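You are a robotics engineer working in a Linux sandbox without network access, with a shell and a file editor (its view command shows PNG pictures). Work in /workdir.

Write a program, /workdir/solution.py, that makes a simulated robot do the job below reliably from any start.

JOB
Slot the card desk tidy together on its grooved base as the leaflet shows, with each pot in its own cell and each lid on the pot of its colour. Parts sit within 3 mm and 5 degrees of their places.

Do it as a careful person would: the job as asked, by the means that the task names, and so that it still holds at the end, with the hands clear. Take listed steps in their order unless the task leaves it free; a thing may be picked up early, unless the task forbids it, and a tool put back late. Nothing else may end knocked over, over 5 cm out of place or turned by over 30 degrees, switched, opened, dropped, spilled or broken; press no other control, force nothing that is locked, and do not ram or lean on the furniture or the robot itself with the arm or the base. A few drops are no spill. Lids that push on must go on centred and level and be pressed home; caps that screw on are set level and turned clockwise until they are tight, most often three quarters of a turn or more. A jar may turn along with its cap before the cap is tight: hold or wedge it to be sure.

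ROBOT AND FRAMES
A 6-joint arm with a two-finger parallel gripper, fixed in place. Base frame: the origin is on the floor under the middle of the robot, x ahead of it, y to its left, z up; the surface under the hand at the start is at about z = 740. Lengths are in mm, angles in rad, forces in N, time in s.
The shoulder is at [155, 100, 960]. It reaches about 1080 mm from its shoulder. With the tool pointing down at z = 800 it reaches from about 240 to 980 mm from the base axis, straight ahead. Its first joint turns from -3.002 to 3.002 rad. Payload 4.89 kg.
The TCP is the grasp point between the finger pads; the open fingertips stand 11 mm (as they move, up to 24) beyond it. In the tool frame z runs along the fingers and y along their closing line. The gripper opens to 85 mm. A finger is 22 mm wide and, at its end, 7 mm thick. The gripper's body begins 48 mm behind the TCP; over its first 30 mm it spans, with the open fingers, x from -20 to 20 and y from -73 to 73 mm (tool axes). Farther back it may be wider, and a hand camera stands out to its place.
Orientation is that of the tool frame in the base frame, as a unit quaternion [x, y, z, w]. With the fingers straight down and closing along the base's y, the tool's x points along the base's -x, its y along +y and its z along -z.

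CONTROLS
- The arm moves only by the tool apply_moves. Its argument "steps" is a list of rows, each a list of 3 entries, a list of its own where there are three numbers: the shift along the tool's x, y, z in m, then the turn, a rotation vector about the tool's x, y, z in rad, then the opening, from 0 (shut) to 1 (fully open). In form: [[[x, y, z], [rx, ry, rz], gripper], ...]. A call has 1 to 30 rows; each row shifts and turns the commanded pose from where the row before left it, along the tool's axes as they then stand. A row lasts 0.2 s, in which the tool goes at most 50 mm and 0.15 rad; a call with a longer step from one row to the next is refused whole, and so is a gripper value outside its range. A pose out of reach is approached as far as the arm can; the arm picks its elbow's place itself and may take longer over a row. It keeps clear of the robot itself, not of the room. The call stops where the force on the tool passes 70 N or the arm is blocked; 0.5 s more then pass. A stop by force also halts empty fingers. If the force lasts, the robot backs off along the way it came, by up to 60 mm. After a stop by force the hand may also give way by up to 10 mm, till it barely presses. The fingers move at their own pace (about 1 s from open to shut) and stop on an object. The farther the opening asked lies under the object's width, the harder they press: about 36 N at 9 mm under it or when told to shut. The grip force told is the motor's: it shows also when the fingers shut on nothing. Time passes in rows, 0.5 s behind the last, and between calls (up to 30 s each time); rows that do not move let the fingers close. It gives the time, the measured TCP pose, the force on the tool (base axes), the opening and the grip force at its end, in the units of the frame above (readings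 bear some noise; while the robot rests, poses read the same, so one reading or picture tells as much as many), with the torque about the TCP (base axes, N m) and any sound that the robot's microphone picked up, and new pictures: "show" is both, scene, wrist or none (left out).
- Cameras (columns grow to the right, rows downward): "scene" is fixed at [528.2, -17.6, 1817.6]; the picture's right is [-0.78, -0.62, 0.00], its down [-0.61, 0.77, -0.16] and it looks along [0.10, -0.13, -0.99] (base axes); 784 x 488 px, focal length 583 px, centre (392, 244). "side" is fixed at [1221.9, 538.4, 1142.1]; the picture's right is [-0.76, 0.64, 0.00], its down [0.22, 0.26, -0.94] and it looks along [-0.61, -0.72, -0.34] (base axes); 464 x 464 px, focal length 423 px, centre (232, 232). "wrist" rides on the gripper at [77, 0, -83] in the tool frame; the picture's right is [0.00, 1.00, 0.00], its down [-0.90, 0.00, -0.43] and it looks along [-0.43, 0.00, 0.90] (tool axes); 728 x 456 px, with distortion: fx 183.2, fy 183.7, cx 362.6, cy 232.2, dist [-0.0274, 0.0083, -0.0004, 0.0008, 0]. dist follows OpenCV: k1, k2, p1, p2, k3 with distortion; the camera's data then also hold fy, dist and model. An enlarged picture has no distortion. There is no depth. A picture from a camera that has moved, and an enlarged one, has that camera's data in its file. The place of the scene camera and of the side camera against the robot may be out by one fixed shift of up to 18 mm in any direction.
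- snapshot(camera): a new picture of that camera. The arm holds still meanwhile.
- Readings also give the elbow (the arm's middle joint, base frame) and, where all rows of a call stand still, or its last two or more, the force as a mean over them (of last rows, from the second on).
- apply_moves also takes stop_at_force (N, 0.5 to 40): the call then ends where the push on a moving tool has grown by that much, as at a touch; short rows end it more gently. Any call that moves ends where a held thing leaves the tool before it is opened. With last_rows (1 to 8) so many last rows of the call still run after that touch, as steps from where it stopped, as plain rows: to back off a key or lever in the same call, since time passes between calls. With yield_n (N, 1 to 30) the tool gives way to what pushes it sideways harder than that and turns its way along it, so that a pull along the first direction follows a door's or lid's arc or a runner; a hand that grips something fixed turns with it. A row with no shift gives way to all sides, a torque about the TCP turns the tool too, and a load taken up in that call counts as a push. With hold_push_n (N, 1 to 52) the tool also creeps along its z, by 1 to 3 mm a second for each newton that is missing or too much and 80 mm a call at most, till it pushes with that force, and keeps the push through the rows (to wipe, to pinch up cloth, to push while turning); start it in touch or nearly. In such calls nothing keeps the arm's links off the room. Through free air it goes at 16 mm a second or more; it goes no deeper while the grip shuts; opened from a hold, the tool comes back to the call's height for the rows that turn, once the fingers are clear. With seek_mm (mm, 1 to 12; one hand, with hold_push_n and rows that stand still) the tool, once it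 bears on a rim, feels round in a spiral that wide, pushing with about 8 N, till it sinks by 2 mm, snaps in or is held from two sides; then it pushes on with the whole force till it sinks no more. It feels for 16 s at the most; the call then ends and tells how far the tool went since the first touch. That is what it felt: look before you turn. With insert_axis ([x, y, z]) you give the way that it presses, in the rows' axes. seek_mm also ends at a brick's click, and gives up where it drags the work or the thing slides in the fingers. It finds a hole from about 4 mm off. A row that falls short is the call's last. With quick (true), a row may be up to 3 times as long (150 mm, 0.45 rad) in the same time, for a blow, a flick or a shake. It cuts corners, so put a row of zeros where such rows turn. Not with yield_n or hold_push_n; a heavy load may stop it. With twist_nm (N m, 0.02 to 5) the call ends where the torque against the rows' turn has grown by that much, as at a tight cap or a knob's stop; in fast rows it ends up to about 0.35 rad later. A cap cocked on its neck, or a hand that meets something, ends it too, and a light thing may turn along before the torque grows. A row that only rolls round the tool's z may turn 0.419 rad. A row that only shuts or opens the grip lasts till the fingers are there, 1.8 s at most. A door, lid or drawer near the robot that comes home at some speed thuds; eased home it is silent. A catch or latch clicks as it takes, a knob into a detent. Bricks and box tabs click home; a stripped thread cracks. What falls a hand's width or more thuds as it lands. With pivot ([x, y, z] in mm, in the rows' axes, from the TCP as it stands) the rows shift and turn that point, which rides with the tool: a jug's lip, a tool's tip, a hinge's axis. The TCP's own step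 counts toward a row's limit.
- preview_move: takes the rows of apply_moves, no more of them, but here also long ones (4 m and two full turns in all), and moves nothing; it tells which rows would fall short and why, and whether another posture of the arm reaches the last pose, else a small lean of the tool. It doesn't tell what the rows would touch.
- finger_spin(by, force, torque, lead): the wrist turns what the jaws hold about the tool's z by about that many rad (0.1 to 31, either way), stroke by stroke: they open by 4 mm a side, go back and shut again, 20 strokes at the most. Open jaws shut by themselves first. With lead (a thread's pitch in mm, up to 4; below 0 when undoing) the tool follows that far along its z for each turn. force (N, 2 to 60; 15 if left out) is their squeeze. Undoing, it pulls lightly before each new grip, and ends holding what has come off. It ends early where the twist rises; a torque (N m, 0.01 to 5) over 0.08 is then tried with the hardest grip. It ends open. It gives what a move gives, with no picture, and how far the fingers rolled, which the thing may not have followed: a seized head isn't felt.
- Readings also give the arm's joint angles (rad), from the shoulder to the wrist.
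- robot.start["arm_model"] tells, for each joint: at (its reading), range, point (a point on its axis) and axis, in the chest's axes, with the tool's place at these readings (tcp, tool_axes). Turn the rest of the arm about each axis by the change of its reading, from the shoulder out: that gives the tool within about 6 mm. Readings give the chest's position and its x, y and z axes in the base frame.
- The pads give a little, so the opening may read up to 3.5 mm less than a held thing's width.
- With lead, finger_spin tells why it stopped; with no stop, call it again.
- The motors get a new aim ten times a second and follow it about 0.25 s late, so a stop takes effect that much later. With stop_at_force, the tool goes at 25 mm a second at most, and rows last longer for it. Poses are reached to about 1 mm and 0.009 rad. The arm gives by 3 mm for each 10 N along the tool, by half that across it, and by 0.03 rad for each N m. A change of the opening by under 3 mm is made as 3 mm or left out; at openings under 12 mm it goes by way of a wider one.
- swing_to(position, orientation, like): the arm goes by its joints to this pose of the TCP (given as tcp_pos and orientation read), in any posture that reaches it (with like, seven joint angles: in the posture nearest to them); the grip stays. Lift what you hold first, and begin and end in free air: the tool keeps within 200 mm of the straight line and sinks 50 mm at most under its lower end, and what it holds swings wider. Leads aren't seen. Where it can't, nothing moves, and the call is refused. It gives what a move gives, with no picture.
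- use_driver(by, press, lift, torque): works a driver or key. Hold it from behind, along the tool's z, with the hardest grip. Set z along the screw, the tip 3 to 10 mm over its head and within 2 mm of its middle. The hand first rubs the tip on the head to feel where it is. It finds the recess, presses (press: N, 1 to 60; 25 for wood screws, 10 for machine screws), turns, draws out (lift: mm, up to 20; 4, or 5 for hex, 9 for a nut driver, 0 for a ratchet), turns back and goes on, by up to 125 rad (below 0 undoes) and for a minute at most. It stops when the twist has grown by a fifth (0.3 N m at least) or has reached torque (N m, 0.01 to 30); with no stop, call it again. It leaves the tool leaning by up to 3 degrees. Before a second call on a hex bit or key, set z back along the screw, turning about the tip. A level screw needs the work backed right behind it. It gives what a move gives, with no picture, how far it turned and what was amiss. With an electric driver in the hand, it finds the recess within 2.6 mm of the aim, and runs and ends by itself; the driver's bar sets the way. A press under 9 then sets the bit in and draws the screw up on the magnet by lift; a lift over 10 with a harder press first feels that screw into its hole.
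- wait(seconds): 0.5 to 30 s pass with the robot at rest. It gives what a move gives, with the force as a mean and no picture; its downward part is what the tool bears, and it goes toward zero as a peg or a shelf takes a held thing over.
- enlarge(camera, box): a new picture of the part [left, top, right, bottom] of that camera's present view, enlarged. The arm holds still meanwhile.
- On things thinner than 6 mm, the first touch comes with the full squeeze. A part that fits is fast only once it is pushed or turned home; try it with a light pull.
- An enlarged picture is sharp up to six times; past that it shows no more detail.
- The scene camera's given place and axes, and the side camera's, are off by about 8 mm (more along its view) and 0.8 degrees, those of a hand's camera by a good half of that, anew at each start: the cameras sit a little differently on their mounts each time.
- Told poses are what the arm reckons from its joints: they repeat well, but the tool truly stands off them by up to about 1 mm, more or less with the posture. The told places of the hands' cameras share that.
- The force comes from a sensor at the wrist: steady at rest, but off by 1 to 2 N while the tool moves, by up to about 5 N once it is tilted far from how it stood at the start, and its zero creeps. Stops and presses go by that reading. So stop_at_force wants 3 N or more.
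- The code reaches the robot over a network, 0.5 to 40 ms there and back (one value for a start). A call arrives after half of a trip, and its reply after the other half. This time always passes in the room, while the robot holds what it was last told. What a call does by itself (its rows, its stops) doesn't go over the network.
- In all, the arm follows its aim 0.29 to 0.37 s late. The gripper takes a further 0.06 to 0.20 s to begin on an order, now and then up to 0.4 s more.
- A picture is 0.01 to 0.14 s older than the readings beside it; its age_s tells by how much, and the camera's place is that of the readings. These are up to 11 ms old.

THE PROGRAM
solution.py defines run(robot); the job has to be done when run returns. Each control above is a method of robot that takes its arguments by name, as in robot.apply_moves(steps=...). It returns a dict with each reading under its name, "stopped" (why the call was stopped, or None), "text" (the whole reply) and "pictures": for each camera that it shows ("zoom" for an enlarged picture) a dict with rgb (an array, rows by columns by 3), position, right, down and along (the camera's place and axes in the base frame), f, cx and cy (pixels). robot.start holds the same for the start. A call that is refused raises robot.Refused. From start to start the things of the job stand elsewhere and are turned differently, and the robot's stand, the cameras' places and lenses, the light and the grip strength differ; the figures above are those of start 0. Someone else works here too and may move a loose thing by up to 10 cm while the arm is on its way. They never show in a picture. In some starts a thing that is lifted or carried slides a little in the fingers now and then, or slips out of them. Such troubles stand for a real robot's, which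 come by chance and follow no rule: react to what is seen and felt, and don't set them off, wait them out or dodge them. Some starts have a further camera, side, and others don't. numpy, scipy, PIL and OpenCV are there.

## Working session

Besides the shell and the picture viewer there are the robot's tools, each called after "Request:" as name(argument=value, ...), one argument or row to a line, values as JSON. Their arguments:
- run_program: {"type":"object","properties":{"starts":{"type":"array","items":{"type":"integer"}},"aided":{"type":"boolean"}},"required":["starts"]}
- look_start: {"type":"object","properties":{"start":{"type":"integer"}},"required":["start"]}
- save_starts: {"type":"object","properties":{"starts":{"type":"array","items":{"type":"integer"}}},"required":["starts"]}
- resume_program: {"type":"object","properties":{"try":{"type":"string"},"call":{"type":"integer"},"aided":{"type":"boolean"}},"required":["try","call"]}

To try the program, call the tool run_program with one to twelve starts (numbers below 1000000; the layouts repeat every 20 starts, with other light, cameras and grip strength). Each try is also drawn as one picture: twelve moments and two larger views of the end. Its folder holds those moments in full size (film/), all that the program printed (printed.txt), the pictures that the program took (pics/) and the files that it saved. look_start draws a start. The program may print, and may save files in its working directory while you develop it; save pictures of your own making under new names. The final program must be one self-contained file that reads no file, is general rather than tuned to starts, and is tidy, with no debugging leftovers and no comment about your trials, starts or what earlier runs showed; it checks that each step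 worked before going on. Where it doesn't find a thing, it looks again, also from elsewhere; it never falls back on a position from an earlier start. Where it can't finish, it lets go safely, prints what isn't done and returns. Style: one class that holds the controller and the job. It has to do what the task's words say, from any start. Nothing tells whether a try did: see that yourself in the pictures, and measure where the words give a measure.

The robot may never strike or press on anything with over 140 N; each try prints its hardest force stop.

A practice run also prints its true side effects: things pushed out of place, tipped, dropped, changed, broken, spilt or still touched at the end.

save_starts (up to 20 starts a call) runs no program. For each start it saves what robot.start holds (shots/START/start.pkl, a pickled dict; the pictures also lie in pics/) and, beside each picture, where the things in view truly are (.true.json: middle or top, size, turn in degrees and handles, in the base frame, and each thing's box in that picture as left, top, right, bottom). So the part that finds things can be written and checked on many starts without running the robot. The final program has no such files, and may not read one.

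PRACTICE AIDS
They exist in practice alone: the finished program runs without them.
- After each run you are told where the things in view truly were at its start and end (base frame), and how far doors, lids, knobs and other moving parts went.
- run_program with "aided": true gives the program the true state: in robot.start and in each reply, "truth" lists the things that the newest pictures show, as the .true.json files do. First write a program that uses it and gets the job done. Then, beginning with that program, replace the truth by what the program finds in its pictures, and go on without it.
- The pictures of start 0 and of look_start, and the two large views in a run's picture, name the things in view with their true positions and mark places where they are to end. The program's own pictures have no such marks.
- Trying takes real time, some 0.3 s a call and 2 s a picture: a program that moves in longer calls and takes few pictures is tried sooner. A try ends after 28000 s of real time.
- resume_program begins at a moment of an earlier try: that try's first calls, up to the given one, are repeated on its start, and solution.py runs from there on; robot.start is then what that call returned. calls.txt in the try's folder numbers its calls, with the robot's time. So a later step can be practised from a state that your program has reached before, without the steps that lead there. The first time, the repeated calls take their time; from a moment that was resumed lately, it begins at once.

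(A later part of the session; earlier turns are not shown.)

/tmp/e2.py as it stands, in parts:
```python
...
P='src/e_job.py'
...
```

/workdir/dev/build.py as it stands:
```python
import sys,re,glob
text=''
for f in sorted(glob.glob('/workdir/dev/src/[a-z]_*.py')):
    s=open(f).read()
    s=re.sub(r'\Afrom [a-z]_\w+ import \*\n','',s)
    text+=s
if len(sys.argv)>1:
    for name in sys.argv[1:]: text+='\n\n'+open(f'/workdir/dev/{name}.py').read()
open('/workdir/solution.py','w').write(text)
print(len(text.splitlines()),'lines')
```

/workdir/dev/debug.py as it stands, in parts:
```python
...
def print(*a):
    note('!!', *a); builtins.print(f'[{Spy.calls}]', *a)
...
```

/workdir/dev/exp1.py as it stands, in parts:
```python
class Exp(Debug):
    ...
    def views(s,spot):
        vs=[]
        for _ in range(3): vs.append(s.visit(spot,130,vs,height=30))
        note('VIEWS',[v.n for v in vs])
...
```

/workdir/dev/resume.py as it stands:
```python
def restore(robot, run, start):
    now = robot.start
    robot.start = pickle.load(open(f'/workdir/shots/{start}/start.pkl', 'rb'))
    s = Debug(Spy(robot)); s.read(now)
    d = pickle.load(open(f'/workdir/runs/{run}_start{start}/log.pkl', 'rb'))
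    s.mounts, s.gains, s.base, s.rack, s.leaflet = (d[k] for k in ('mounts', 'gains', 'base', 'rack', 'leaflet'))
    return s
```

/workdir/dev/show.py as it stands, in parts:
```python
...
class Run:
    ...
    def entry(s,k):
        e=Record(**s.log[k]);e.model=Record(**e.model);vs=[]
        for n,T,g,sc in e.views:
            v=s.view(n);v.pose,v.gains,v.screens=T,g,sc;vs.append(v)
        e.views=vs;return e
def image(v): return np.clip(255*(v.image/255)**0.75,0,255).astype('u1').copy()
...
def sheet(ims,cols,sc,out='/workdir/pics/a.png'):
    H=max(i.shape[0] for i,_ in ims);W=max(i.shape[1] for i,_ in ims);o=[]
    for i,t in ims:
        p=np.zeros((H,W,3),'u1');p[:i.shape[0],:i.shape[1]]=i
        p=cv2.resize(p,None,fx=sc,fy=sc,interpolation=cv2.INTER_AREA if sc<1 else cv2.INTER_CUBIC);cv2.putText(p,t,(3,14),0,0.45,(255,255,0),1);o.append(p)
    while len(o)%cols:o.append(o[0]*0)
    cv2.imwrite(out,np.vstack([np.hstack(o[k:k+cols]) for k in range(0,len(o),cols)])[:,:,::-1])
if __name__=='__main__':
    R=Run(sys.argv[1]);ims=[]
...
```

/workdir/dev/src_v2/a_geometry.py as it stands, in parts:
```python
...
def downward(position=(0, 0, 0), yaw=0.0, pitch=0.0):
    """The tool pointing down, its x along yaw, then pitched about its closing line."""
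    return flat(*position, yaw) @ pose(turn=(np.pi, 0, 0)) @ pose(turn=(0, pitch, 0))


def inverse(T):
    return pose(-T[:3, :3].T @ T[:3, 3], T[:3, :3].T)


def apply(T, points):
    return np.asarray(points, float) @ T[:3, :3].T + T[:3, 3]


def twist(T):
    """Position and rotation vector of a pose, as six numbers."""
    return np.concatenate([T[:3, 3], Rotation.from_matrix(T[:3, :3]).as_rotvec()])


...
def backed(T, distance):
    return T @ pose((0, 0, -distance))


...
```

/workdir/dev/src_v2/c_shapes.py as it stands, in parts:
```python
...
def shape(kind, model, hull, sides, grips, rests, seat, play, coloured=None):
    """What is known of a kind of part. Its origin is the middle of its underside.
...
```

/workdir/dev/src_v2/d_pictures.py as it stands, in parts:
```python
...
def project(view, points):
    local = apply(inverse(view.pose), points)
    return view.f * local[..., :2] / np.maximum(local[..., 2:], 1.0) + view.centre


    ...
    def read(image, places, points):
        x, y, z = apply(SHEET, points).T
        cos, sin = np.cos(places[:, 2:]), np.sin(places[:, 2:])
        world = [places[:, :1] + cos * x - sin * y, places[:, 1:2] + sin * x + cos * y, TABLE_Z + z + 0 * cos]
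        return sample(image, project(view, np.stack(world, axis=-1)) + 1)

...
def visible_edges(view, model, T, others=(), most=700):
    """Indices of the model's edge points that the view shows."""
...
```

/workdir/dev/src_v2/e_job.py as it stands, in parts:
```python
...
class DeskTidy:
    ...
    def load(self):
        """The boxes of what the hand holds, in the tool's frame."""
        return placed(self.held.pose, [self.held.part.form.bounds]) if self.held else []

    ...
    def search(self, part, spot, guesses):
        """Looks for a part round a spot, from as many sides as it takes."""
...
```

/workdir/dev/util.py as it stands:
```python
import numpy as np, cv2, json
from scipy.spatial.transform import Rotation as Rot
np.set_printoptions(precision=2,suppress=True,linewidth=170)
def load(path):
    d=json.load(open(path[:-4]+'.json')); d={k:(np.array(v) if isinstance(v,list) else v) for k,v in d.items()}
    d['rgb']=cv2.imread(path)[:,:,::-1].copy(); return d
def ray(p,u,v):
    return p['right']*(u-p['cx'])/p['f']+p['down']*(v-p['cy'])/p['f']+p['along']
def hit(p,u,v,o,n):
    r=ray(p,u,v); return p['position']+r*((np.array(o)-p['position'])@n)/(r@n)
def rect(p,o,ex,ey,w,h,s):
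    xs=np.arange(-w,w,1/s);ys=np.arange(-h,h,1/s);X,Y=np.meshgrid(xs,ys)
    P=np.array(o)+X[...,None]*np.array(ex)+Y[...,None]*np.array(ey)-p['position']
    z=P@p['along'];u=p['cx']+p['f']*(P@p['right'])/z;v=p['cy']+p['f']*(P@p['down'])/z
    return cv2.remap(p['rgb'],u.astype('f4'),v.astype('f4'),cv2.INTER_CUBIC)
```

Request:
resume_program(
  try="016_start1",
  call=38,
)

```text
start 1: the program ran to its end; ended at 54 s after 26 calls; force stops 0; side effects: none; picture: runs/018_start1/film.png
truly, at the start (base frame, mm): grooved base middle [482.0, -495.0, 749.0], turned 176.0 degrees; long card wall middle [722.0, -527.0, 775.0], turned 180.0 degrees; long card wall middle [722.0, -561.0, 775.0], turned 180.0 degrees; long card wall middle [722.0, -595.0, 775.0], turned 180.0 degrees; short card wall middle [722.0, -391.0, 770.0], turned 180.0 degrees; short card wall middle [722.0, -425.0, 770.0], turned 180.0 degrees; short card wall middle [722.0, -459.0, 770.0], turned 180.0 degrees; short card wall middle [722.0, -493.0, 770.0], turned 180.0 degrees; teal card pot middle [392.0, -335.0, 786.0], turned -148.0 degrees; orange card pot middle [290.0, -381.0, 788.0], turned 78.0 degrees; blue card pot middle [220.0, -493.0, 778.0], turned -179.0 degrees; blue card lid middle [26.0, -367.0, 759.0], turned 118.0 degrees; red card pot middle [172.0, -689.0, 769.0], turned 61.0 degrees; red card lid middle [75.0, -563.0, 762.0], turned -121.0 degrees; yellow card pot middle [534.0, -354.0, 769.0], turned 28.0 degrees; yellow card lid middle [202.0, -300.0, 753.0], turned 122.0 degrees
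truly, at the end (base frame, mm): grooved base middle [482.0, -495.0, 749.0], turned 176.0 degrees; long card wall middle [722.0, -527.0, 775.0], turned 180.0 degrees; long card wall middle [722.0, -561.0, 775.0], turned 180.0 degrees; long card wall middle [722.0, -595.0, 775.0], turned 180.0 degrees; short card wall middle [722.0, -391.0, 770.0], turned 180.0 degrees; short card wall middle [722.0, -425.0, 770.0], turned 180.0 degrees; short card wall middle [722.0, -459.0, 770.0], turned 180.0 degrees; short card wall middle [722.0, -493.0, 770.0], turned 180.0 degrees; teal card pot middle [392.0, -335.0, 786.0], turned -148.0 degrees; orange card pot middle [290.0, -381.0, 788.0], turned 78.0 degrees; blue card pot middle [220.0, -493.0, 778.0], turned -179.0 degrees; blue card lid middle [26.0, -367.0, 759.0], turned 118.0 degrees; red card pot middle [172.0, -689.0, 769.0], turned 61.0 degrees; red card lid middle [75.0, -563.0, 762.0], turned -121.0 degrees; yellow card pot middle [534.0, -354.0, 769.0], turned 28.0 degrees; yellow card lid middle [202.0, -300.0, 753.0], turned 122.0 degrees
[0] dict_keys(['stopped', 'clock', 'tcp_pos', 'orientation', 'force', 'ft_torque', 'finger_gap', 'grip_force', 'joint angles', 'elbow', 'chest position', 'chest axes']) dict_keys(['at', 'range', 'point', 'axis', 'slides', 'tcp', 'tool_axes'])
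[1] {'stopped': None, 'text': "would fall short: row 15, 16 (row 15: the arm would meet the robot's body; short by 34.0 mm and 0.105 rad; no clear posture reaches the last pose from here; it does with the tool turned by [0.0, 0.524, 0.0] rad about the base axes)", 'would fall short': "row 15, 16 (row 15: the arm would meet the robot's body; short by 34.0 mm and 0.105 rad; no clear posture reaches the last pose from here; it does with the tool turned by [0.0, 0.524, 0.0] rad about the base axes)"}
[2] {'stopped': None, 'text': 'every row is in reach', 'every row is in reach': ''}
[4] 90 0 869 [-420, 'would fall short: row 6, 7, 8, 9, 10, 11, 12, 13, 14, 15, 16, 17, 18, 19, 20, 21']
[6] 90 0 775 [-500, 'would fall short: row 6, 7, 8, 9, 10, 11, 12, 13, 14, 15, 16, 17, 18, 19, 20, 21']
[8] 0 0 869 [-420, 'would fall short: row 8, 9, 10, 11, 12, 13, 14, 15, 16, 17, 18, 19, 20, 21, 22, ']
[10] 0 0 775 [-500, 'would fall short: row 8, 9, 10, 11, 12, 13, 14, 15, 16, 17, 18, 19, 20, 21, 22, ']
[12] 180 0 869 [-420, 'would fall short: row 6, 7, 8, 9, 10, 11, 12, 13, 14, 15, 16, 17, 18, 19, 20, 21']
[14] 180 0 775 [-500, 'would fall short: row 6, 7, 8, 9, 10, 11, 12, 13, 14, 15, 16, 17, 18, 19, 20, 21']
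[16] -45 0 869 [-420, 'would fall short: row 10, 11, 12, 13, 14, 15, 16, 17, 18, 19, 20, 21, 22, 23, 24']
[18] -45 0 775 [-500, 'would fall short: row 10, 11, 12, 13, 14, 15, 16, 17, 18, 19, 20, 21, 22, 23, 24']
[20] 90 20 869 [-340, -560]
[22] 90 20 775 [-440, -520]
[24] 90 -20 869 [-500, 'would fall short: row 6, 7, 8, 9, 10, 11, 12, 13, 14, 15, 16, 17, 18, 19, 20, 21']
[26] 90 -20 775 [-560, 'would fall short: row 6, 7, 8, 9, 10, 11, 12, 13, 14, 15, 16, 17, 18, 19, 20, 21']
```

```bash
cd /workdir; ls shots/1/pics runs/017_start1/film runs/017_start1/pics; python3 - <<'E'
import pickle,numpy as np,cv2
np.set_printoptions(precision=2,suppress=True)
st=pickle.load(open('shots/1/start.pkl','rb'));m=st['arm_model']
for k in m: print(k,np.array(m[k]).tolist())
for s in range(20):
    st=pickle.load(open(f'shots/{s}/start.pkl','rb'));print(s,np.round(st['chest position']).tolist(),np.round(st['arm_model']['point'][0]).tolist(),list(st['pictures']),end='; ')
import glob
a=cv2.imread('shots/1/pics/000_scene.png');b=cv2.imread('shots/0/pics/000_side.png');c=cv2.imread(sorted(glob.glob('runs/017_start1/film/*'))[-1])
H=max(i.shape[0] for i in(a,b,c));print(a.shape,b.shape,c.shape)
cv2.imwrite('pics/a.png',np.hstack([np.pad(i,((0,H-i.shape[0]),(0,0),(0,0))) for i in (c,b)]))
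E
```

```text
runs/017_start1/film:
00_0s.png
01_6s.png
02_16s.png
03_16s.png
04_21s.png
05_26s.png
06_32s.png
07_39s.png
08_46s.png
09_46s.png
10_53s.png
11_57s.png

runs/017_start1/pics:
047_zoom.json
047_zoom.png

shots/1/pics:
000_scene.json
000_scene.png
000_scene.true.json
000_side.json
000_side.png
000_side.true.json
000_wrist.json
000_wrist.png
000_wrist.true.json
at [-0.59498, 0.24749, 0.0, 1.69018, 1.93836, 1.57115, -0.59498]
range [[-2.96706, 2.96706], [-1.65806, 1.95477], [0.0, 0.0], [0.03491, 2.86234], [-1.15192, 4.76475], [-2.96706, 2.96706], [-3.05433, 3.05433]]
point [[60.0, 0.0, 0.0], [137.3, 114.3, 0.0], [137.3, 114.3, 0.0], [150.1, -52.5, 412.1], [453.2, -257.6, 271.4], [524.4, -152.4, 271.4], [607.2, -208.6, 171.5]]
axis [[0.0, 0.0, 1.0], [0.5605, 0.8282, 0.0], [0.0, 0.0, 0.0], [0.5605, 0.8282, 0.0], [-0.5605, -0.8282, 0.0], [-0.8282, 0.5605, -0.0006], [0.0003, -0.0007, -1.0]]
slides [False, False, False, False, False, False, False]
tcp [607.3, -208.6, 29.5]
tool_axes [[-1.0, -0.0001, -0.0003], [-0.0001, 1.0, -0.0007], [0.0003, -0.0007, -1.0]]
0 [-0.0, -0.0, 960.0] [60.0, 0.0, 0.0] ['scene', 'wrist', 'side']; 1 [0.0, -0.0, 960.0] [60.0, 0.0, 0.0] ['scene', 'wrist', 'side']; 2 [-0.0, 0.0, 960.0] [60.0, 0.0, 0.0] ['scene', 'wrist', 'side']; 3 [0.0, 0.0, 960.0] [60.0, 0.0, 0.0] ['scene', 'wrist', 'side']; 4 [0.0, 0.0, 960.0] [60.0, 0.0, 0.0] ['scene', 'wrist', 'side']; 5 [0.0, -0.0, 960.0] [60.0, 0.0, 0.0] ['scene', 'wrist', 'side']; 6 [0.0, -0.0, 960.0] [60.0, 0.0, 0.0] ['scene', 'wrist', 'side']; 7 [0.0, -0.0, 960.0] [60.0, 0.0, 0.0] ['scene', 'wrist', 'side']; 8 [0.0, 0.0, 960.0] [60.0, 0.0, 0.0] ['scene', 'wrist', 'side']; 9 [-0.0, -0.0, 960.0] [60.0, 0.0, 0.0] ['scene', 'wrist', 'side']; 10 [0.0, -0.0, 960.0] [60.0, 0.0, 0.0] ['scene', 'wrist', 'side'];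 11 [0.0, 0.0, 960.0] [60.0, 0.0, 0.0] ['scene', 'wrist', 'side']; 12 [0.0, -0.0, 960.0] [60.0, 0.0, 0.0] ['scene', 'wrist', 'side']; 13 [-0.0, 0.0, 960.0] [60.0, 0.0, 0.0] ['scene', 'wrist', 'side']; 14 [-0.0, -0.0, 960.0] [60.0, 0.0, 0.0] ['scene', 'wrist', 'side']; 15 [-0.0, 0.0, 960.0] [60.0, 0.0, 0.0] ['scene', 'wrist', 'side']; 16 [-0.0, 0.0, 960.0] [60.0, 0.0, 0.0] ['scene', 'wrist', 'side']; 17 [-0.0, -0.0, 960.0] [60.0, 0.0, 0.0] ['scene', 'wrist', 'side']; 18 [-0.0, 0.0, 960.0] [60.0, 0.0, 0.0] ['scene', 'wrist', 'side']; 19 [-0.0, 0.0, 960.0] [60.0, 0.0, 0.0] ['scene', 'wrist', 'side']; (488, 784, 3) (464, 464, 3) (400, 640, 3)
```

View /workdir/pics/a.png

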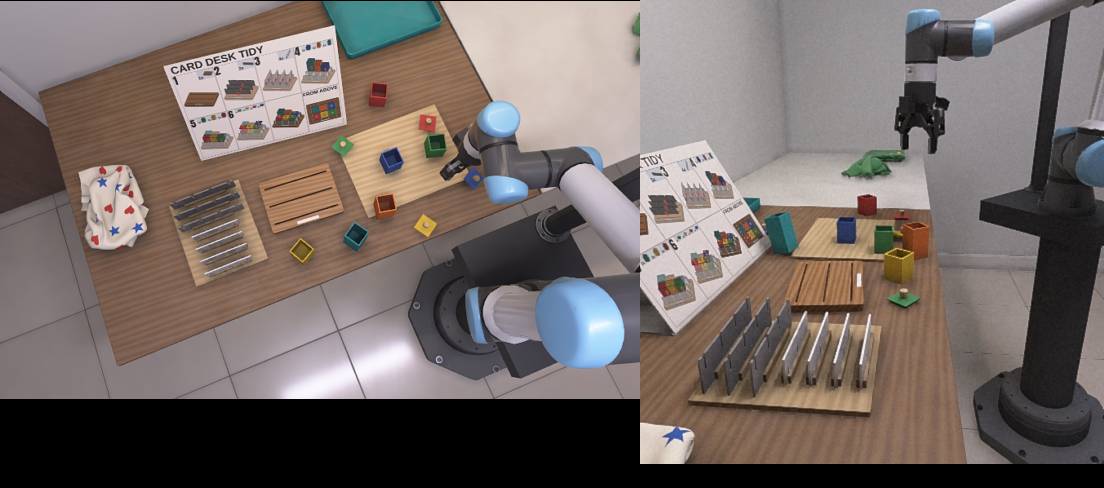

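```bash
cd /workdir; cat > dev/exp3.py <<'E'
def run(robot):
    s = restore(robot, '016', 1)
    import re
    def preview(poses):
        steps = [twist(inverse(A) @ B) for A, B in zip([s.tool] + poses, poses)]
        return s.robot.preview_move(steps=[[(t[:3] / 1000).tolist(), t[3:].tolist(), 1.0] for t in steps])
    data = []
    for pitch in (0, 35, -35):
      for r in (280, 350, 430, 520, 620, 740):
        for z in (770, 860, 950):
            def at(j1):
                c = s.arm.foot[:2] + np.array([[np.cos(j1), -np.sin(j1)], [np.sin(j1), np.cos(j1)]]) @ (r, s.arm.aside)
                return backed(downward((*c, z + s.arm.hand), j1, np.radians(pitch)), -s.arm.hand)
            js = np.arange(-1.6, -2.3, -0.025)[:27]
            t = preview([at(-1.0), at(-1.3)] + [at(j) for j in js])['text']
            m = re.search(r'row[s]? (\d+)', t)
            k = int(m.group(1)) - 3 if m else None
            print(pitch, r, z, js[k] if k is not None and k >= 0 else None, '' if 'body' in t else t[:20] + t[t.find('('):][:70])
            if k is not None and k > 0 and 'body' in t: data.append(at(js[k] + 0.0125))
    pickle.dump(data, open('post.pkl', 'wb'))
E
python3 dev/build.py debug resume exp3
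```

```text
1670 lines
```

Request:
resume_program(
  try="016_start1",
  call=38,
)

```text
start 1: the program ran to its end; ended at 55 s after 54 calls; force stops 0; side effects: none; picture: runs/019_start1/film.png
truly, at the start (base frame, mm): grooved base middle [482.0, -495.0, 749.0], turned 176.0 degrees; long card wall middle [722.0, -527.0, 775.0], turned 180.0 degrees; long card wall middle [722.0, -561.0, 775.0], turned 180.0 degrees; long card wall middle [722.0, -595.0, 775.0], turned 180.0 degrees; short card wall middle [722.0, -391.0, 770.0], turned 180.0 degrees; short card wall middle [722.0, -425.0, 770.0], turned 180.0 degrees; short card wall middle [722.0, -459.0, 770.0], turned 180.0 degrees; short card wall middle [722.0, -493.0, 770.0], turned 180.0 degrees; teal card pot middle [392.0, -335.0, 786.0], turned -148.0 degrees; orange card pot middle [290.0, -381.0, 788.0], turned 78.0 degrees; blue card pot middle [220.0, -493.0, 778.0], turned -179.0 degrees; blue card lid middle [26.0, -367.0, 759.0], turned 118.0 degrees; red card pot middle [172.0, -689.0, 769.0], turned 61.0 degrees; red card lid middle [75.0, -563.0, 762.0], turned -121.0 degrees; yellow card pot middle [534.0, -354.0, 769.0], turned 28.0 degrees; yellow card lid middle [202.0, -300.0, 753.0], turned 122.0 degrees
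truly, at the end (base frame, mm): grooved base middle [482.0, -495.0, 749.0], turned 176.0 degrees; long card wall middle [722.0, -527.0, 775.0], turned 180.0 degrees; long card wall middle [722.0, -561.0, 775.0], turned 180.0 degrees; long card wall middle [722.0, -595.0, 775.0], turned 180.0 degrees; short card wall middle [722.0, -391.0, 770.0], turned 180.0 degrees; short card wall middle [722.0, -425.0, 770.0], turned 180.0 degrees; short card wall middle [722.0, -459.0, 770.0], turned 180.0 degrees; short card wall middle [722.0, -493.0, 770.0], turned 180.0 degrees; teal card pot middle [392.0, -335.0, 786.0], turned -148.0 degrees; orange card pot middle [290.0, -381.0, 788.0], turned 78.0 degrees; blue card pot middle [220.0, -493.0, 778.0], turned -179.0 degrees; blue card lid middle [26.0, -367.0, 759.0], turned 118.0 degrees; red card pot middle [172.0, -689.0, 769.0], turned 61.0 degrees; red card lid middle [75.0, -563.0, 762.0], turned -121.0 degrees; yellow card pot middle [534.0, -354.0, 769.0], turned 28.0 degrees; yellow card lid middle [202.0, -300.0, 753.0], turned 122.0 degrees
ort by 9.0 mm and
[33] 35 620 950 None would fall short: ro(row 1: joint 6 at its end (1 is at the shoulder); short by 9.0 mm and
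[34] 35 740 770 None would fall short: ro(row 1: joint 6 at its end (1 is at the shoulder); short by 12.0 mm an
[35] 35 740 860 None would fall short: ro(row 1: joint 6 at its end (1 is at the shoulder); short by 11.0 mm an
[36] 35 740 950 None would fall short: ro(row 1: joint 6 at its end (1 is at the shoulder); short by 11.0 mm an
[37] -35 280 770 None would fall short: ro(row 1: joint 6 at its end (1 is at the shoulder); short by 15.0 mm an
[38] -35 280 860 None would fall short: ro(row 1: joint 6 at its end (1 is at the shoulder); short by 14.0 mm an
[39] -35 280 950 None would fall short: ro(row 1: joint 6 at its end (1 is at the shoulder); short by 14.0 mm an
[40] -35 350 770 None would fall short: ro(row 1: joint 6 at its end (1 is at the shoulder); short by 13.0 mm an
[41] -35 350 860 None would fall short: ro(row 1: joint 6 at its end (1 is at the shoulder); short by 12.0 mm an
[42] -35 350 950 None would fall short: ro(row 1: joint 6 at its end (1 is at the shoulder); short by 12.0 mm an
[43] -35 430 770 None would fall short: ro(row 1: joint 6 at its end (1 is at the shoulder); short by 12.0 mm an
[44] -35 430 860 None would fall short: ro(row 1: joint 6 at its end (1 is at the shoulder); short by 11.0 mm an
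[45] -35 430 950 None would fall short: ro(row 1: joint 6 at its end (1 is at the shoulder); short by 10.0 mm an
[46] -35 520 770 None would fall short: ro(row 1: joint 6 at its end (1 is at the shoulder); short by 11.0 mm an
[47] -35 520 860 None would fall short: ro(row 1: joint 6 at its end (1 is at the shoulder); short by 9.0 mm and
[48] -35 520 950 None would fall short: ro(row 1: joint 6 at its end (1 is at the shoulder); short by 9.0 mm and
[49] -35 620 770 None would fall short: ro(row 1: joint 6 at its end (1 is at the shoulder); short by 10.0 mm an
[50] -35 620 860 None would fall short: ro(row 1: joint 6 at its end (1 is at the shoulder); short by 9.0 mm and
[51] -35 620 950 None would fall short: ro(row 1: joint 6 at its end (1 is at the shoulder); short by 8.0 mm and
[52] -35 740 770 None would fall short: ro(row 1: joint 6 at its end (1 is at the shoulder); short by 11.0 mm an
[53] -35 740 860 None would fall short: ro(row 1: joint 6 at its end (1 is at the shoulder); short by 10.0 mm an
[54] -35 740 950 None would fall short: ro(row 1: joint 6 at its end (1 is at the shoulder); short by 9.0 mm and
```

```bash
cd /workdir; sed -i 's/z + s.arm.hand), j1, np.radians/z + s.arm.hand), j1 + np.pi, np.radians/; s/            print(pitch, r, z, js.*/            builtins.print(pitch, r, z, round(js[k], 2) if k is not None and k >= 0 else None, "" if "body" in t else t[:9] + t[t.find("("):][:40], end="; ")/' dev/exp3.py; python3 dev/build.py debug resume exp3
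```

```text
1670 lines
```

Request:
resume_program(
  try="016_start1",
  call=38,
)

```text
start 1: the program ran to its end; ended at 55 s after 54 calls; force stops 0; side effects: none; picture: runs/020_start1/film.png
truly, at the start (base frame, mm): grooved base middle [482.0, -495.0, 749.0], turned 176.0 degrees; long card wall middle [722.0, -527.0, 775.0], turned 180.0 degrees; long card wall middle [722.0, -561.0, 775.0], turned 180.0 degrees; long card wall middle [722.0, -595.0, 775.0], turned 180.0 degrees; short card wall middle [722.0, -391.0, 770.0], turned 180.0 degrees; short card wall middle [722.0, -425.0, 770.0], turned 180.0 degrees; short card wall middle [722.0, -459.0, 770.0], turned 180.0 degrees; short card wall middle [722.0, -493.0, 770.0], turned 180.0 degrees; teal card pot middle [392.0, -335.0, 786.0], turned -148.0 degrees; orange card pot middle [290.0, -381.0, 788.0], turned 78.0 degrees; blue card pot middle [220.0, -493.0, 778.0], turned -179.0 degrees; blue card lid middle [26.0, -367.0, 759.0], turned 118.0 degrees; red card pot middle [172.0, -689.0, 769.0], turned 61.0 degrees; red card lid middle [75.0, -563.0, 762.0], turned -121.0 degrees; yellow card pot middle [534.0, -354.0, 769.0], turned 28.0 degrees; yellow card lid middle [202.0, -300.0, 753.0], turned 122.0 degrees
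truly, at the end (base frame, mm): grooved base middle [482.0, -495.0, 749.0], turned 176.0 degrees; long card wall middle [722.0, -527.0, 775.0], turned 180.0 degrees; long card wall middle [722.0, -561.0, 775.0], turned 180.0 degrees; long card wall middle [722.0, -595.0, 775.0], turned 180.0 degrees; short card wall middle [722.0, -391.0, 770.0], turned 180.0 degrees; short card wall middle [722.0, -425.0, 770.0], turned 180.0 degrees; short card wall middle [722.0, -459.0, 770.0], turned 180.0 degrees; short card wall middle [722.0, -493.0, 770.0], turned 180.0 degrees; teal card pot middle [392.0, -335.0, 786.0], turned -148.0 degrees; orange card pot middle [290.0, -381.0, 788.0], turned 78.0 degrees; blue card pot middle [220.0, -493.0, 778.0], turned -179.0 degrees; blue card lid middle [26.0, -367.0, 759.0], turned 118.0 degrees; red card pot middle [172.0, -689.0, 769.0], turned 61.0 degrees; red card lid middle [75.0, -563.0, 762.0], turned -121.0 degrees; yellow card pot middle [534.0, -354.0, 769.0], turned 28.0 degrees; yellow card lid middle [202.0, -300.0, 753.0], turned 122.0 degrees
0 280 770 -1.95 ; 0 280 860 -1.95 ; 0 280 950 -1.95 ; 0 350 770 -1.87 ; 0 350 860 -1.85 ; 0 350 950 -1.87 ; 0 430 770 -1.92 ; 0 430 860 -2.02 ; 0 430 950 -1.97 ; 0 520 770 -1.92 ; 0 520 860 -1.92 ; 0 520 950 -2.0 ; 0 620 770 -2.0 ; 0 620 860 -1.95 ; 0 620 950 -1.92 ; 0 740 770 -2.25 ; 0 740 860 -2.07 ; 0 740 950 -2.0 ; 35 280 770 -1.6 ; 35 280 860 -1.92 ; 35 280 950 -1.92 ; 35 350 770 -1.6 ; 35 350 860 -1.87 ; 35 350 950 -1.87 ; 35 430 770 -2.02 ; 35 430 860 -2.02 ; 35 430 950 -2.02 ; 35 520 770 -1.9 ; 35 520 860 -1.97 ; 35 520 950 -2.0 ; 35 620 770 -1.97 ; 35 620 860 -1.95 ; 35 620 950 -1.92 ; 35 740 770 -2.17 ; 35 740 860 -2.05 ; 35 740 950 -2.02 ; -35 280 770 -1.87 ; -35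 280 860 -1.9 ; -35 280 950 -1.92 ; -35 350 770 -1.9 ; -35 350 860 -1.87 ; -35 350 950 -1.87 ; -35 430 770 -1.95 ; -35 430 860 -1.97 ; -35 430 950 -2.0 ; -35 520 770 -2.02 ; -35 520 860 -1.92 ; -35 520 950 -1.92 ; -35 620 770 -2.12 ; -35 620 860 -2.0 ; -35 620 950 -1.95 ; -35 740 770 None every rowh; -35 740 860 -2.22 ; -35 740 950 -2.07 ;
```

```bash
cd /workdir; cat > /tmp/s.py <<'E'
import sys;sys.path[:0]=['/workdir/dev']
from show import *
import json
for s in range(20):
    t=json.load(open(f'shots/{s}/pics/000_scene.true.json'))['things']
    b=[np.arctan2(x['centre'][1],x['centre'][0]-60)-np.arcsin(133/np.hypot(x['centre'][1],x['centre'][0]-60)) for x in t]
    r=[np.hypot(x['centre'][1],x['centre'][0]-60) for x in t]
    print(s,round(min(b),2),round(max(b),2),round(min(r)),end='; ')
ims=[(cv2.imread(f'shots/{s}/pics/000_side.png')[:,:,::-1],str(s)) for s in (2,5,8,11,14,19,23,31)]
sheet(ims,4,0.55)
E
python3 /tmp/s.py
```

```text
0 -1.2 -0.01 468; 1 -2.03 -0.71 332; 2 -1.17 0.12 335; 3 -1.27 -0.02 356; 4 -0.52 0.97 333; 5 -1.31 -0.03 432; 6 -1.06 -0.02 418; 7 -1.29 -0.03 392; 8 -1.37 -0.07 391; 9 -1.93 -0.69 346; 10 -1.43 -0.07 389; 11 -1.18 0.08 330; 12 -1.12 0.0 440; 13 -1.31 -0.01 374; 14 -1.13 -0.09 480; 15 -1.38 0.05 321; 16 -1.49 -0.03 403; 17 -1.3 -0.07 405; 18 -0.95 0.11 386; 19 -1.37 -0.09 442; 
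```

View /workdir/pics/a.png

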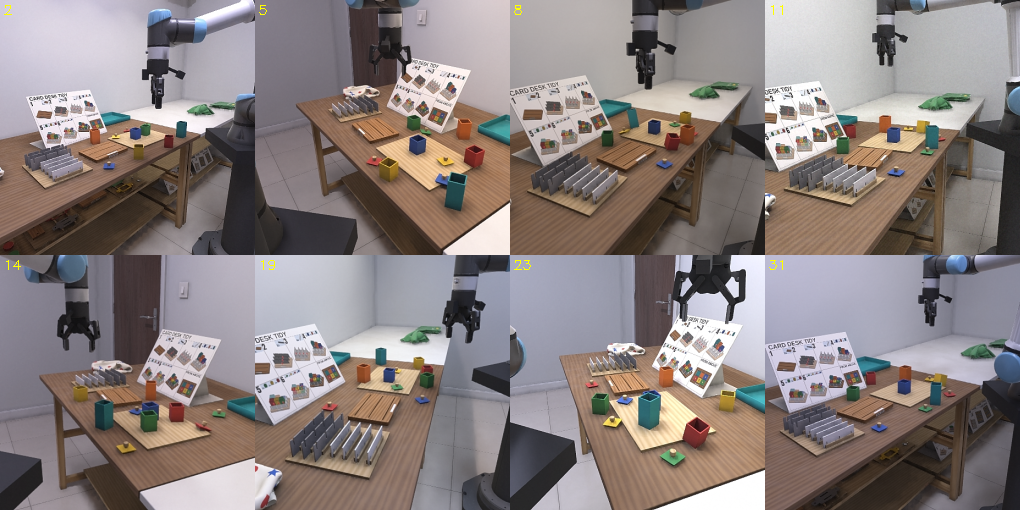

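```bash
cd /workdir; show(){ awk -v a="$2" -v b="$3" 'match($0,/^\[[0-9]+/){n=substr($0,2,RLENGTH-1)+0} n>=a&&n<=b' runs/$1/log.txt | sed 's/ c[0-9]*\]/]/; s/  */ /g; s/{.stop_at_force.: \([0-9.]*\)}/feel\1/' | cut -c1-150; }; declare -f show > dev/sh.sh; show 016_start5 360 381; echo; show 016_start1 432 453
```

```text
[364 t672] grasp [ 0.03 0.18 0.04 0.12 -0.17 0.18] gap 15.6 42.6 F [-0.1, -0.1, 0.6]
 fit#171 check_hold pic [370] sup 0.73/105 [-0.6 0.08 -0.25 0.02 -0.28 -0. ]
 fit#172 check_hold pic [370] sup 0.86/101 [-1.07 0.49 1.64 -0.1 -1.74 -0. ]
[370 t686] hold change (tool axes) [-1.07 0.49 1.64 -0.1 -1.74 -0. ]
 fit#173 socket pic [370] sup 0.87/8 [-0.02 -0. 0.07 0. -0. 0.01]
[371 t687] in goal [ 0.35 0.61 29.58 0.01 -0.02 0.18] F [-0.1, -0.3, 0.0] gap 15.6 
[372 t688] feel6 in goal [ 0.34 -0.12 9.88 -0.04 0.08 0.18] F [-0.1, -0.2, 0.3] gap 15.6 
[373 t690] in goal [ 0.34 -0.12 9.98 -0.04 0.08 0.18] F [-0.3, -0.2, 0.2] gap 15.6 
[374 t691] in goal [-0.9 -0.52 9.88 -0.04 0.08 0.18] F [0.2, -0.3, 0.1] gap 15.6 
[375 t692] in goal [-0.12 0.26 9.88 -0.04 0.08 0.18] F [0.4, -0.2, -0.2] gap 15.6 
[376 t694] feel8.0 in goal [ 0.32 0.38 2.07 0. -0.28 0.18] F [-0.6, -0.2, 0.3] gap 15.6 stopped in row 6: the force on the tool 
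 fit#174 track_base pic [380] sup 0.77/504 [-0.14 -1.46 0.01 0. 0. -0.1 ]
 fit#175 track_base pic [380] sup 0.67/160 [ 0.41 0.94 0. -0. 0. 0.08]
 fit#176 measure pic [380] sup 0.60/86 [ 0.7 0.19 0.08 -0.04 -0.02 -0.58]
 fit#177 measure pic [380] sup 0.96/96 [ 4.18 -0.13 8.57 -1.79 -7.46 0.62]
[380 t698] JUDGE red lid False [-0.54 3.03 8.53 7.46 -1.79 0.66] base [ 726.19 -130.38 -140.35]
!! red lid: it sits 9.1 mm off its place
[380 t698] JUDGE red lid False [-0.54 3.03 8.53 7.46 -1.79 0.66] base [ 726.19 -130.38 -140.35]
[380 t698] CHOOSE red lid at [751.08 -81.21 831.28] up [ 0.13 -0.03 0.99] yaw -50
[380 t698] grip w 15.7 [-0. -0. 35.13] z [ 0. 0. -1.] x [-1. 0. 0.] tilt 8
 fit#178 measure pic [382] sup 0.94/132 [-3.45 0.74 -2.2 1.52 0.16 -0.19]
 fit#179 measure pic [382] sup 0.93/132 [-3.45 0.8 -2.21 1.65 0.17 -0.16]

[432 t723] JUDGE green lid True [-0.05 0.75 0.41 0.05 0.02 -0.34] base [ 480.45 -496.4 175.52]
[432 t723] CHOOSE yellow lid at [ 202.51 -299.65 753.72] up [-0.01 0.01 1. ] yaw 32
[432 t723] grip w 15.7 [ 0. 0. 35.13] z [ 0. -0. -1.] x [1. 0. 0.] tilt 0
 fit#203 measure pic [435] sup 0.79/130 [ 0.28 0.17 0.42 0.4 -0.6 -0.07]
 fit#204 measure pic [435] sup 0.82/132 [ 0.4 0.12 0.66 -0.28 -0.93 0.12]
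[438 t736] grasp [-0.23 0.09 0.02 0.32 0.26 -0.15] gap 15.5 32.5 F [-0.8, 0.2, 0.5]
 fit#205 check_hold pic [444] sup 0.77/106 [-0.55 -0.09 -0.34 -0.06 -0.27 4.55]
 fit#206 check_hold pic [444] sup 0.87/106 [ 0.34 -0.07 -2.22 -0.54 -0.22 4.41]
[444 t749] hold change (tool axes) [-0.55 -0.09 -0.34 -0.06 -0.27 4.55]
 fit#207 socket pic [444] sup 0.85/35 [-0.16 0.29 0.13 0. -0. 0. ]
[445 t750] in goal [ 0.45 -0.31 30.8 -0.1 -0.04 -0.05] F [-0.7, 0.1, 0.2] gap 15.5 
[446 t752] feel6 in goal [-0.37 -0.08 9.9 -0.1 -0.04 -0.05] F [-0.7, 0.2, 0.0] gap 15.5 
[447 t753] in goal [-0.28 0.03 10.2 -0.1 -0.04 -0.05] F [-0.7, 0.4, 0.1] gap 15.5 
[448 t755] feel8.0 in goal [ 0.6 0.95 -0.6 -0.02 -0.12 -0.05] F [-0.3, -0.2, 1.5] gap 15.5 stopped in row 7: the force on the tool 
 fit#208 track_base pic [452] sup 0.74/690 [-0.5 -0.31 -0.01 0. -0. 0.34]
 fit#209 track_base pic [452] sup 0.94/104 [ 0.29 0.89 -0.01 0. -0. -0.23]
 fit#210 measure pic [452] sup 0.78/126 [ 0.31 0.73 0.07 -0.02 -0.2 -0.02]
 fit#211 measure pic [452] sup 0.97/94 [ 3.63 0.13 6.43 -2.38 -0.72 0.48]
[452 t759] JUDGE yellow lid False [-0.64 3.18 6.55 0.72 -2.38 0.37] base [ 480.62 -496.99 175.63]
!! yellow lid: it sits 7.3 mm off its place
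[452 t759] JUDGE yellow lid False [-0.64 3.18 6.55 0.72 -2.38 0.37] base [ 480.62 -496.99 175.63]
[452 t759] CHOOSE yellow lid at [ 482.93 -475.29 829.3 ] up [ 0.01 -0.04 1. ] yaw -94
[452 t759] grip w 15.7 [ 0. 0. 35.13] z [ 0. -0. -1.] x [1. 0. 0.] tilt 2
 fit#212 measure pic [454] sup 0.89/95 [-1.41 0.78 -3.16 2.17 0.16 -0.26]
 fit#213 measure pic [454] sup 0.86/98 [ 2.77 2.17 3.63 4.66 -0.66 -0.82]
```

```bash
cd /workdir; python3 dev/show.py 16_5 3 0.6 172 176 177 p380 178 p382; cp pics/a.png pics/b.png;  python3 dev/show.py 16_1 3 0.6 205 210 211 p452 212 p454; python3 -c "
import cv2,numpy as np
cv2.imwrite('pics/a.png',np.vstack([cv2.imread('pics/b.png'),cv2.imread('pics/a.png')]))"
```

```text
(no output)
```

View /workdir/pics/a.png

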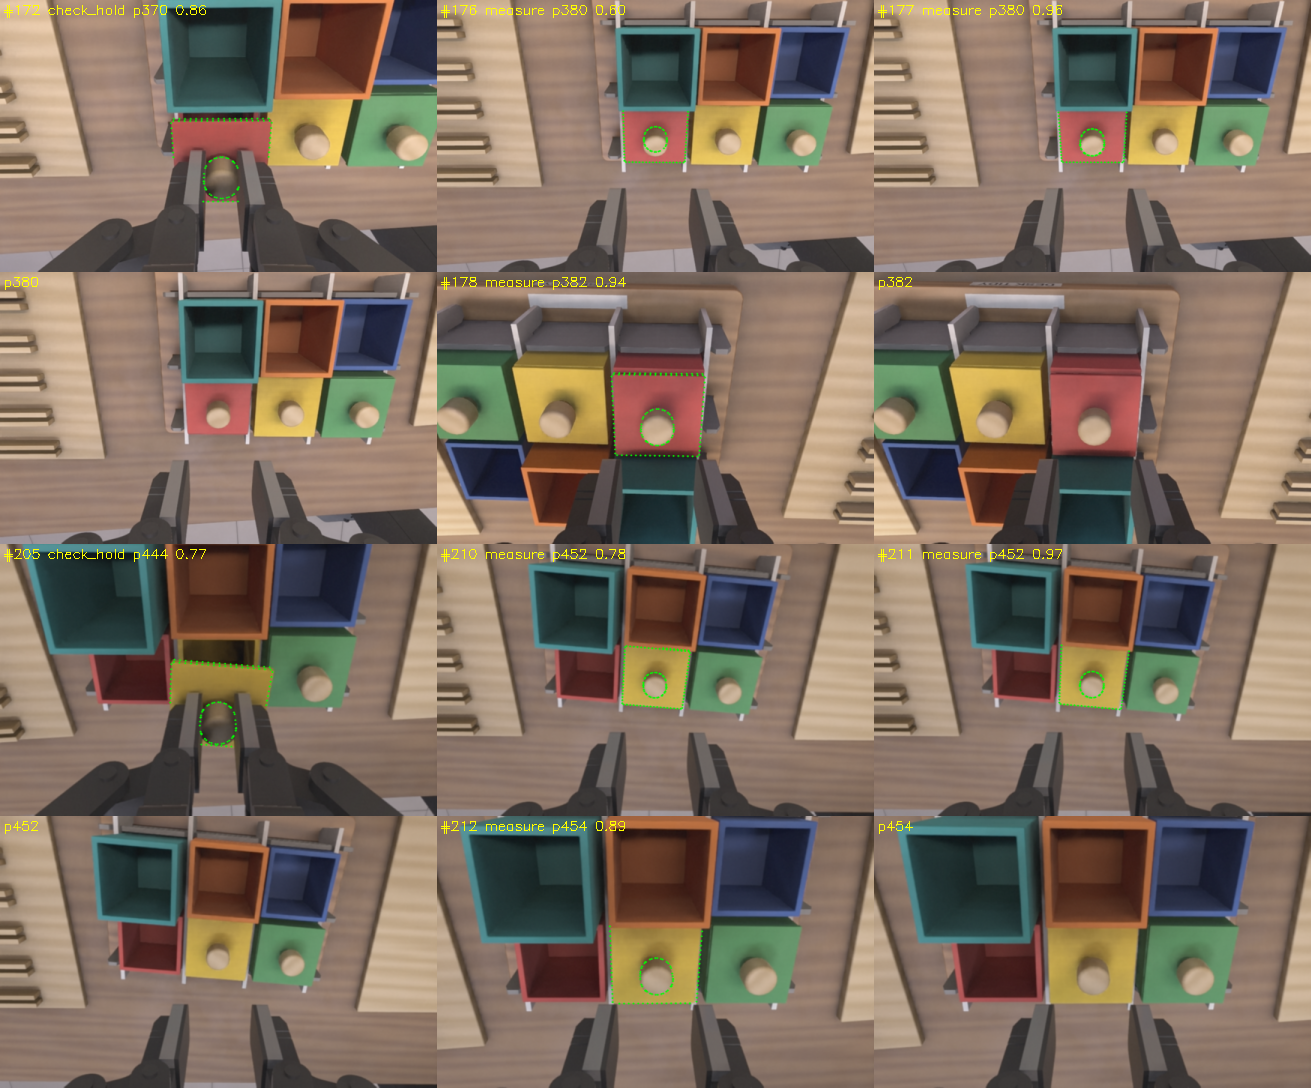

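```bash
cd /workdir; . dev/sh.sh; show 016_start1 455 490 | grep -v "^\[[0-9]* t[0-9]*\] in goal"; echo ...;  show 016_start1 556 584 | grep -v "^\[[0-9]* t[0-9]*\] in goal"; echo; show 016_start6 612 632 | grep -v "^\[[0-9]* t[0-9]*\] in goal";  show 016_start6 688 707 | grep -v "^\[[0-9]* t[0-9]*\] in goal"
```

```text
[458 t767] grasp [-0. 0.69 0.48 -0.17 0.03 0.04] gap 15.5 32.8 F [-0.6, 0.1, 0.2]
 fit#214 check_hold pic [463] sup 0.68/101 [ 0.45 0.47 0.71 -0.11 0.25 0.14]
 fit#215 check_hold pic [463] sup 0.79/108 [-0.62 -0.19 3.94 -0.48 -1.84 -0.08]
[463 t773] hold change (tool axes) [ 0.45 0.47 0.71 -0.11 0.25 0.14]
 fit#216 socket pic [463] sup 0.98/36 [-0.03 -0.18 0.15 0. -0. -0.07]
[465 t775] feel6 in goal [ 0.99 0.17 9.59 -0.34 -0.31 0.13] F [-0.5, 0.4, 0.1] gap 15.5 
[473 t784] feel8.0 in goal [-0.21 0.18 6.19 -0.35 -0.31 0.05] F [-0.6, -0.6, 1.1] gap 15.5 stopped in row 5: the force on the tool 
[476 t788] feel6 in goal [0.54 1.7 9.58 0.21 0.11 0.13] F [-1.0, 0.2, -0.1] gap 15.5 
[480 t792] feel8.0 in goal [ 0.61 0.8 5.78 0.21 -0.05 0.13] F [-0.5, 0.0, 0.8] gap 15.5 stopped in row 5: the force on the tool 
[483 t796] feel6 in goal [-0.16 -1.82 9.59 -0.35 -0.31 0.05] F [-0.4, -0.2, 0.1] gap 15.5 
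[488 t801] feel8.0 in goal [ 0.03 -0.95 5.69 -0.11 -0.22 0.05] F [-0.3, 0.3, 0.8] gap 15.5 stopped in row 5: the force on the tool 
...
[556 t880] feel6 in goal [-2.13 -0.66 10.18 0.45 0.2 0.45] F [-0.6, 0.4, -0.2] gap 15.5 
[558 t882] feel8.0 in goal [-1.54 0.14 5.98 0.37 0.12 0.45] F [-0.2, -0.1, 1.0] gap 15.5 stopped in row 5: the force on the tool 
!! yellow lid: it does not go in
 fit#217 check_hold pic [560] sup 0.52/102 [-0.18 0.23 0.14 -0.06 -0.12 0.73]
 fit#218 check_hold pic [560] sup 0.79/103 [ 1.89 -0.32 1.11 0.8 -8.62 0.19]
[560 t883] hold change (tool axes) [ 1.89 -0.32 1.11 0.8 -8.62 0.19]
 fit#219 track_base pic [563] sup 0.15/512 [-0.93 3.09 -0. -0. 0. -0.27]
 fit#220 track_base pic [563] sup 0.89/559 [-0.1 -0.07 -0. -0. -0. -0.02]
 fit#221 track_base pic [563] sup 0.97/163 [ 0.38 -0.09 -0.01 -0. -0. -0.14]
 fit#222 check_hold pic [566] sup 0.71/98 [-0.23 -0.24 -0.16 0.07 -0.28 -0.17]
 fit#223 check_hold pic [566] sup 0.76/96 [-0.27 -0.07 -0.07 0.47 -0.42 0.04]
[566 t894] hold change (tool axes) [-0.23 -0.24 -0.16 0.07 -0.28 -0.17]
 fit#224 socket pic [566] sup 0.95/67 [-0.17 0.1 -0.04 0.01 -0.01 0.28]
[568 t897] feel6 in goal [ 0.15 0.13 9.38 -0.01 -0.2 0.33] F [-0.8, -0.1, 0.6] gap 15.5 
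[569 t899] feel8.0 in goal [-0.19 0.06 1.88 0.07 -0.12 0.34] F [-0.3, -0.3, 1.5] gap 15.5 stopped in row 6: the force on the tool 
 fit#225 track_base pic [573] sup 0.87/469 [-0.54 -0.15 -0. -0. -0. 0.21]
 fit#226 track_base pic [573] sup 0.98/218 [ 0.3 -0.48 -0.01 0. -0. -0.08]
 fit#227 measure pic [573] sup 0.99/128 [-1.1 -0.33 0.05 0.25 0.24 0.38]
 fit#228 measure pic [573] sup 0.91/127 [ 0.26 -0.16 3.31 0.53 0.85 0.34]
[573 t903] JUDGE yellow lid True [-0.38 1.77 0.02 0.25 -0.26 0.53] base [ 480.64 -496.21 175.61]
[573 t903] CHOOSE red lid at [ 75.54 -562.5 762.75] up [0.01 0.01 1. ] yaw 58
[573 t903] grip w 15.7 [ 0. 0. 35.13] z [ 0. -0. -1.] x [1. 0. 0.] tilt 1
 fit#229 measure pic [576] sup 0.90/132 [-0.24 -0.18 0.18 -0.72 -0.3 0.32]
 fit#230 measure pic [576] sup 0.90/132 [-0.23 -0.18 0.19 -0.75 -0.32 0.33]
[579 t914] grasp [ 0.24 0.08 -0.3 0.09 0.21 0.11] gap 15.5 32.7 F [-0.4, -0.2, 0.5]
 fit#231 check_hold pic [584] sup 0.75/102 [ 0.16 -0.35 0.12 0.06 -0.19 -0.11]
 fit#232 check_hold pic [584] sup 0.81/108 [-0.31 -0.3 2.08 -0.59 -1.86 -0.23]
[584 t926] hold change (tool axes) [ 0.16 -0.35 0.12 0.06 -0.19 -0.11]
 fit#233 socket pic [584] sup 0.00/0 [0. 0. 0. 0. 0. 0.]
!! red lid: its place is not seen clearly
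 fit#234 check_hold pic [585] sup 0.75/102 [ 0.06 0.06 0.2 0.01 -0.09 -0. ]
 fit#235 check_hold pic [585] sup 0.85/108 [-0.53 0.02 2.33 -0.91 -1.73 -0.23]

[613 t1244] JUDGE green lid True [ 0.05 1.72 0.42 -0.01 -0.11 0.09] base [ 782.75 -123.56 -131.08]
[613 t1244] CHOOSE yellow lid at [ 371.22 -279. 754.37] up [-0.01 -0. 1. ] yaw 54
[613 t1244] grip w 15.7 [ 0. 0. 35.13] z [ 0. -0. -1.] x [1. 0. 0.] tilt 1
 fit#411 measure pic [616] sup 0.77/129 [ 0.68 -0.24 0.07 0.55 -1.11 -0.01]
 fit#412 measure pic [616] sup 0.84/126 [ 0.73 -0.29 0.2 -0.11 -1.43 0.17]
[619 t1259] grasp [ 0.19 0.06 0.11 -0.27 0.11 -0.06] gap 15.6 30.2 F [-0.7, -0.2, 0.6]
 fit#413 check_hold pic [624] sup 0.65/101 [ 0.1 -0.32 0.15 0.06 -0.24 -0.4 ]
 fit#414 check_hold pic [624] sup 0.74/105 [-0.08 -0.19 1.58 0.17 -1.67 -0.19]
[624 t1267] hold change (tool axes) [ 0.1 -0.32 0.15 0.06 -0.24 -0.4 ]
 fit#415 socket pic [624] sup 0.90/74 [-0.31 0.74 0.03 0.01 0.01 -0.02]
[626 t1270] feel6 in goal [-0.14 -0.17 10.5 0.04 0.08 0.21] F [-0.6, 0.5, 0.8] gap 15.6 
[627 t1272] feel8.0 in goal [-0.82 -0.52 0.9 0.11 0.22 0.21] F [-0.5, -0.5, 1.7] gap 15.6 stopped in row 7: the force on the tool 
 fit#416 track_base pic [631] sup 0.70/485 [ 0.23 0.89 0. -0. -0. 0.21]
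 fit#417 track_base pic [631] sup 0.98/214 [ 0.04 -1.08 -0.01 0. -0. -0.13]
 fit#418 measure pic [631] sup 0.73/126 [-1.2 -0.31 0.17 0.14 0.24 0.17]
 fit#419 measure pic [631] sup 0.88/126 [ 0.66 -0.31 3.85 -0.04 1.7 0.21]
[631 t1276] JUDGE yellow lid False [-0.92 -0.11 3.88 1.71 0.05 0.11] base [ 782.43 -123.65 -130.99]
!! yellow lid: it sits 4.0 mm off its place
[631 t1276] JUDGE yellow lid False [-0.92 -0.11 3.88 1.71 0.05 0.11] base [ 782.43 -123.65 -130.99]
[631 t1276] CHOOSE yellow lid at [ 764.08 -106.48 826.63] up [-0.03 -0. 1. ] yaw 139
[631 t1276] grip w 15.7 [ 0. 0. 35.13] z [ 0. -0. -1.] x [1. 0. 0.] tilt 2
 fit#420 measure pic [633] sup 0.95/127 [-0.34 0.02 -1.27 0.32 -1.6 -0.07]
 fit#421 measure pic [633] sup 0.95/127 [-0.37 0.02 -1.32 0.33 -1.6 -0.08]
[692 t1366] hold change (tool axes) [ 0.05 -0.11 2.11 -0.6 -1.79 -0.05]
 fit#442 socket pic [692] sup 1.00/37 [-2.29 1.04 0.27 0. 0. 0.02]
[694 t1368] feel6 in goal [-0.44 0.84 10. 0.15 0.09 0.05] F [-0.2, 0.1, 0.1] gap 15.6 
[702 t1378] feel8.0 in goal [ 0.4 -0.73 2.1 0.21 -0.06 0.05] F [-1.3, 0.8, 1.1] gap 15.6 stopped in row 6: the force on the tool 
 fit#443 track_base pic [706] sup 0.66/585 [-0.43 0.99 0. -0. 0. 0.22]
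 fit#444 track_base pic [706] sup 0.75/125 [-0.08 -1.07 -0. 0. 0. -0.34]
 fit#445 measure pic [706] sup 0.69/126 [-0.21 -0.57 0.06 0.25 0.37 1.39]
 fit#446 measure pic [706] sup 0.97/136 [ 0.1 2.63 6.7 8.05 0.4 -0.25]
[706 t1382] JUDGE blue lid False [-2.67 1.41 6.84 -0.41 8.05 -0.11] base [ 782.71 -123.19 -131.09]
!! blue lid: it sits 7.5 mm off its place
[706 t1382] JUDGE blue lid False [-2.67 1.41 6.84 -0.41 8.05 -0.11] base [ 782.71 -123.19 -131.09]
[706 t1382] CHOOSE blue lid at [ 771.51 -176.22 829.59] up [-0.01 0.14 0.99] yaw -41
[706 t1382] grip w 15.7 [ 0. -0. 35.13] z [-0. 0. -1.] x [-0. -1. 0.] tilt 8
 fit#447 measure pic [708] sup 0.83/129 [ 0.34 -1.68 -1.38 -0.13 -0.22 -0.15]
 fit#448 measure pic [708] sup 0.84/129 [ 0.35 -1.84 -1.17 -0.14 -0.23 -0.15]
```

```bash
cd /workdir; cat > /tmp/s.py <<'E'
import sys;sys.path[:0]=['/workdir/dev']
from show import *
def zoom(R,k,sc=4,half=(85,75)):
    e=R.entry(k);v=e.views[-1];P=project(v,apply(e.pose,e.model.points[visible_edges(v,e.model,e.pose,e.others,5000)]))
    c=((P.min(0)+P.max(0))/2).astype(int);x0,y0=np.maximum(c-half,0)
    im=cv2.resize(image(v)[y0:y0+2*half[1],x0:x0+2*half[0]],None,fx=sc,fy=sc,interpolation=cv2.INTER_CUBIC)
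    for p in (P-(x0,y0)+0.5)*sc-0.5: cv2.circle(im,(int(p[0]*16),int(p[1]*16)),20,(0,255,255),-1,cv2.LINE_AA,4)
    return im,f'#{k} {e.support:.2f}'
R=Run('16_1');S=Run('16_6')
sheet([zoom(R,231,3,(100,85)),zoom(R,232,3,(100,85)),zoom(S,413,3,(100,85)),zoom(S,414,3,(100,85))],2,1)
E
python3 /tmp/s.py; sed -n '/^def zoom/,/return im/p' /tmp/s.py > /tmp/z.py; python3 - <<'E'
s=open('/workdir/dev/show.py').read()
s=s.replace("if __name__",open('/tmp/z.py').read()+"if __name__")
open('/workdir/dev/show.py','w').write(s)
E
```

```text
(no output)
```

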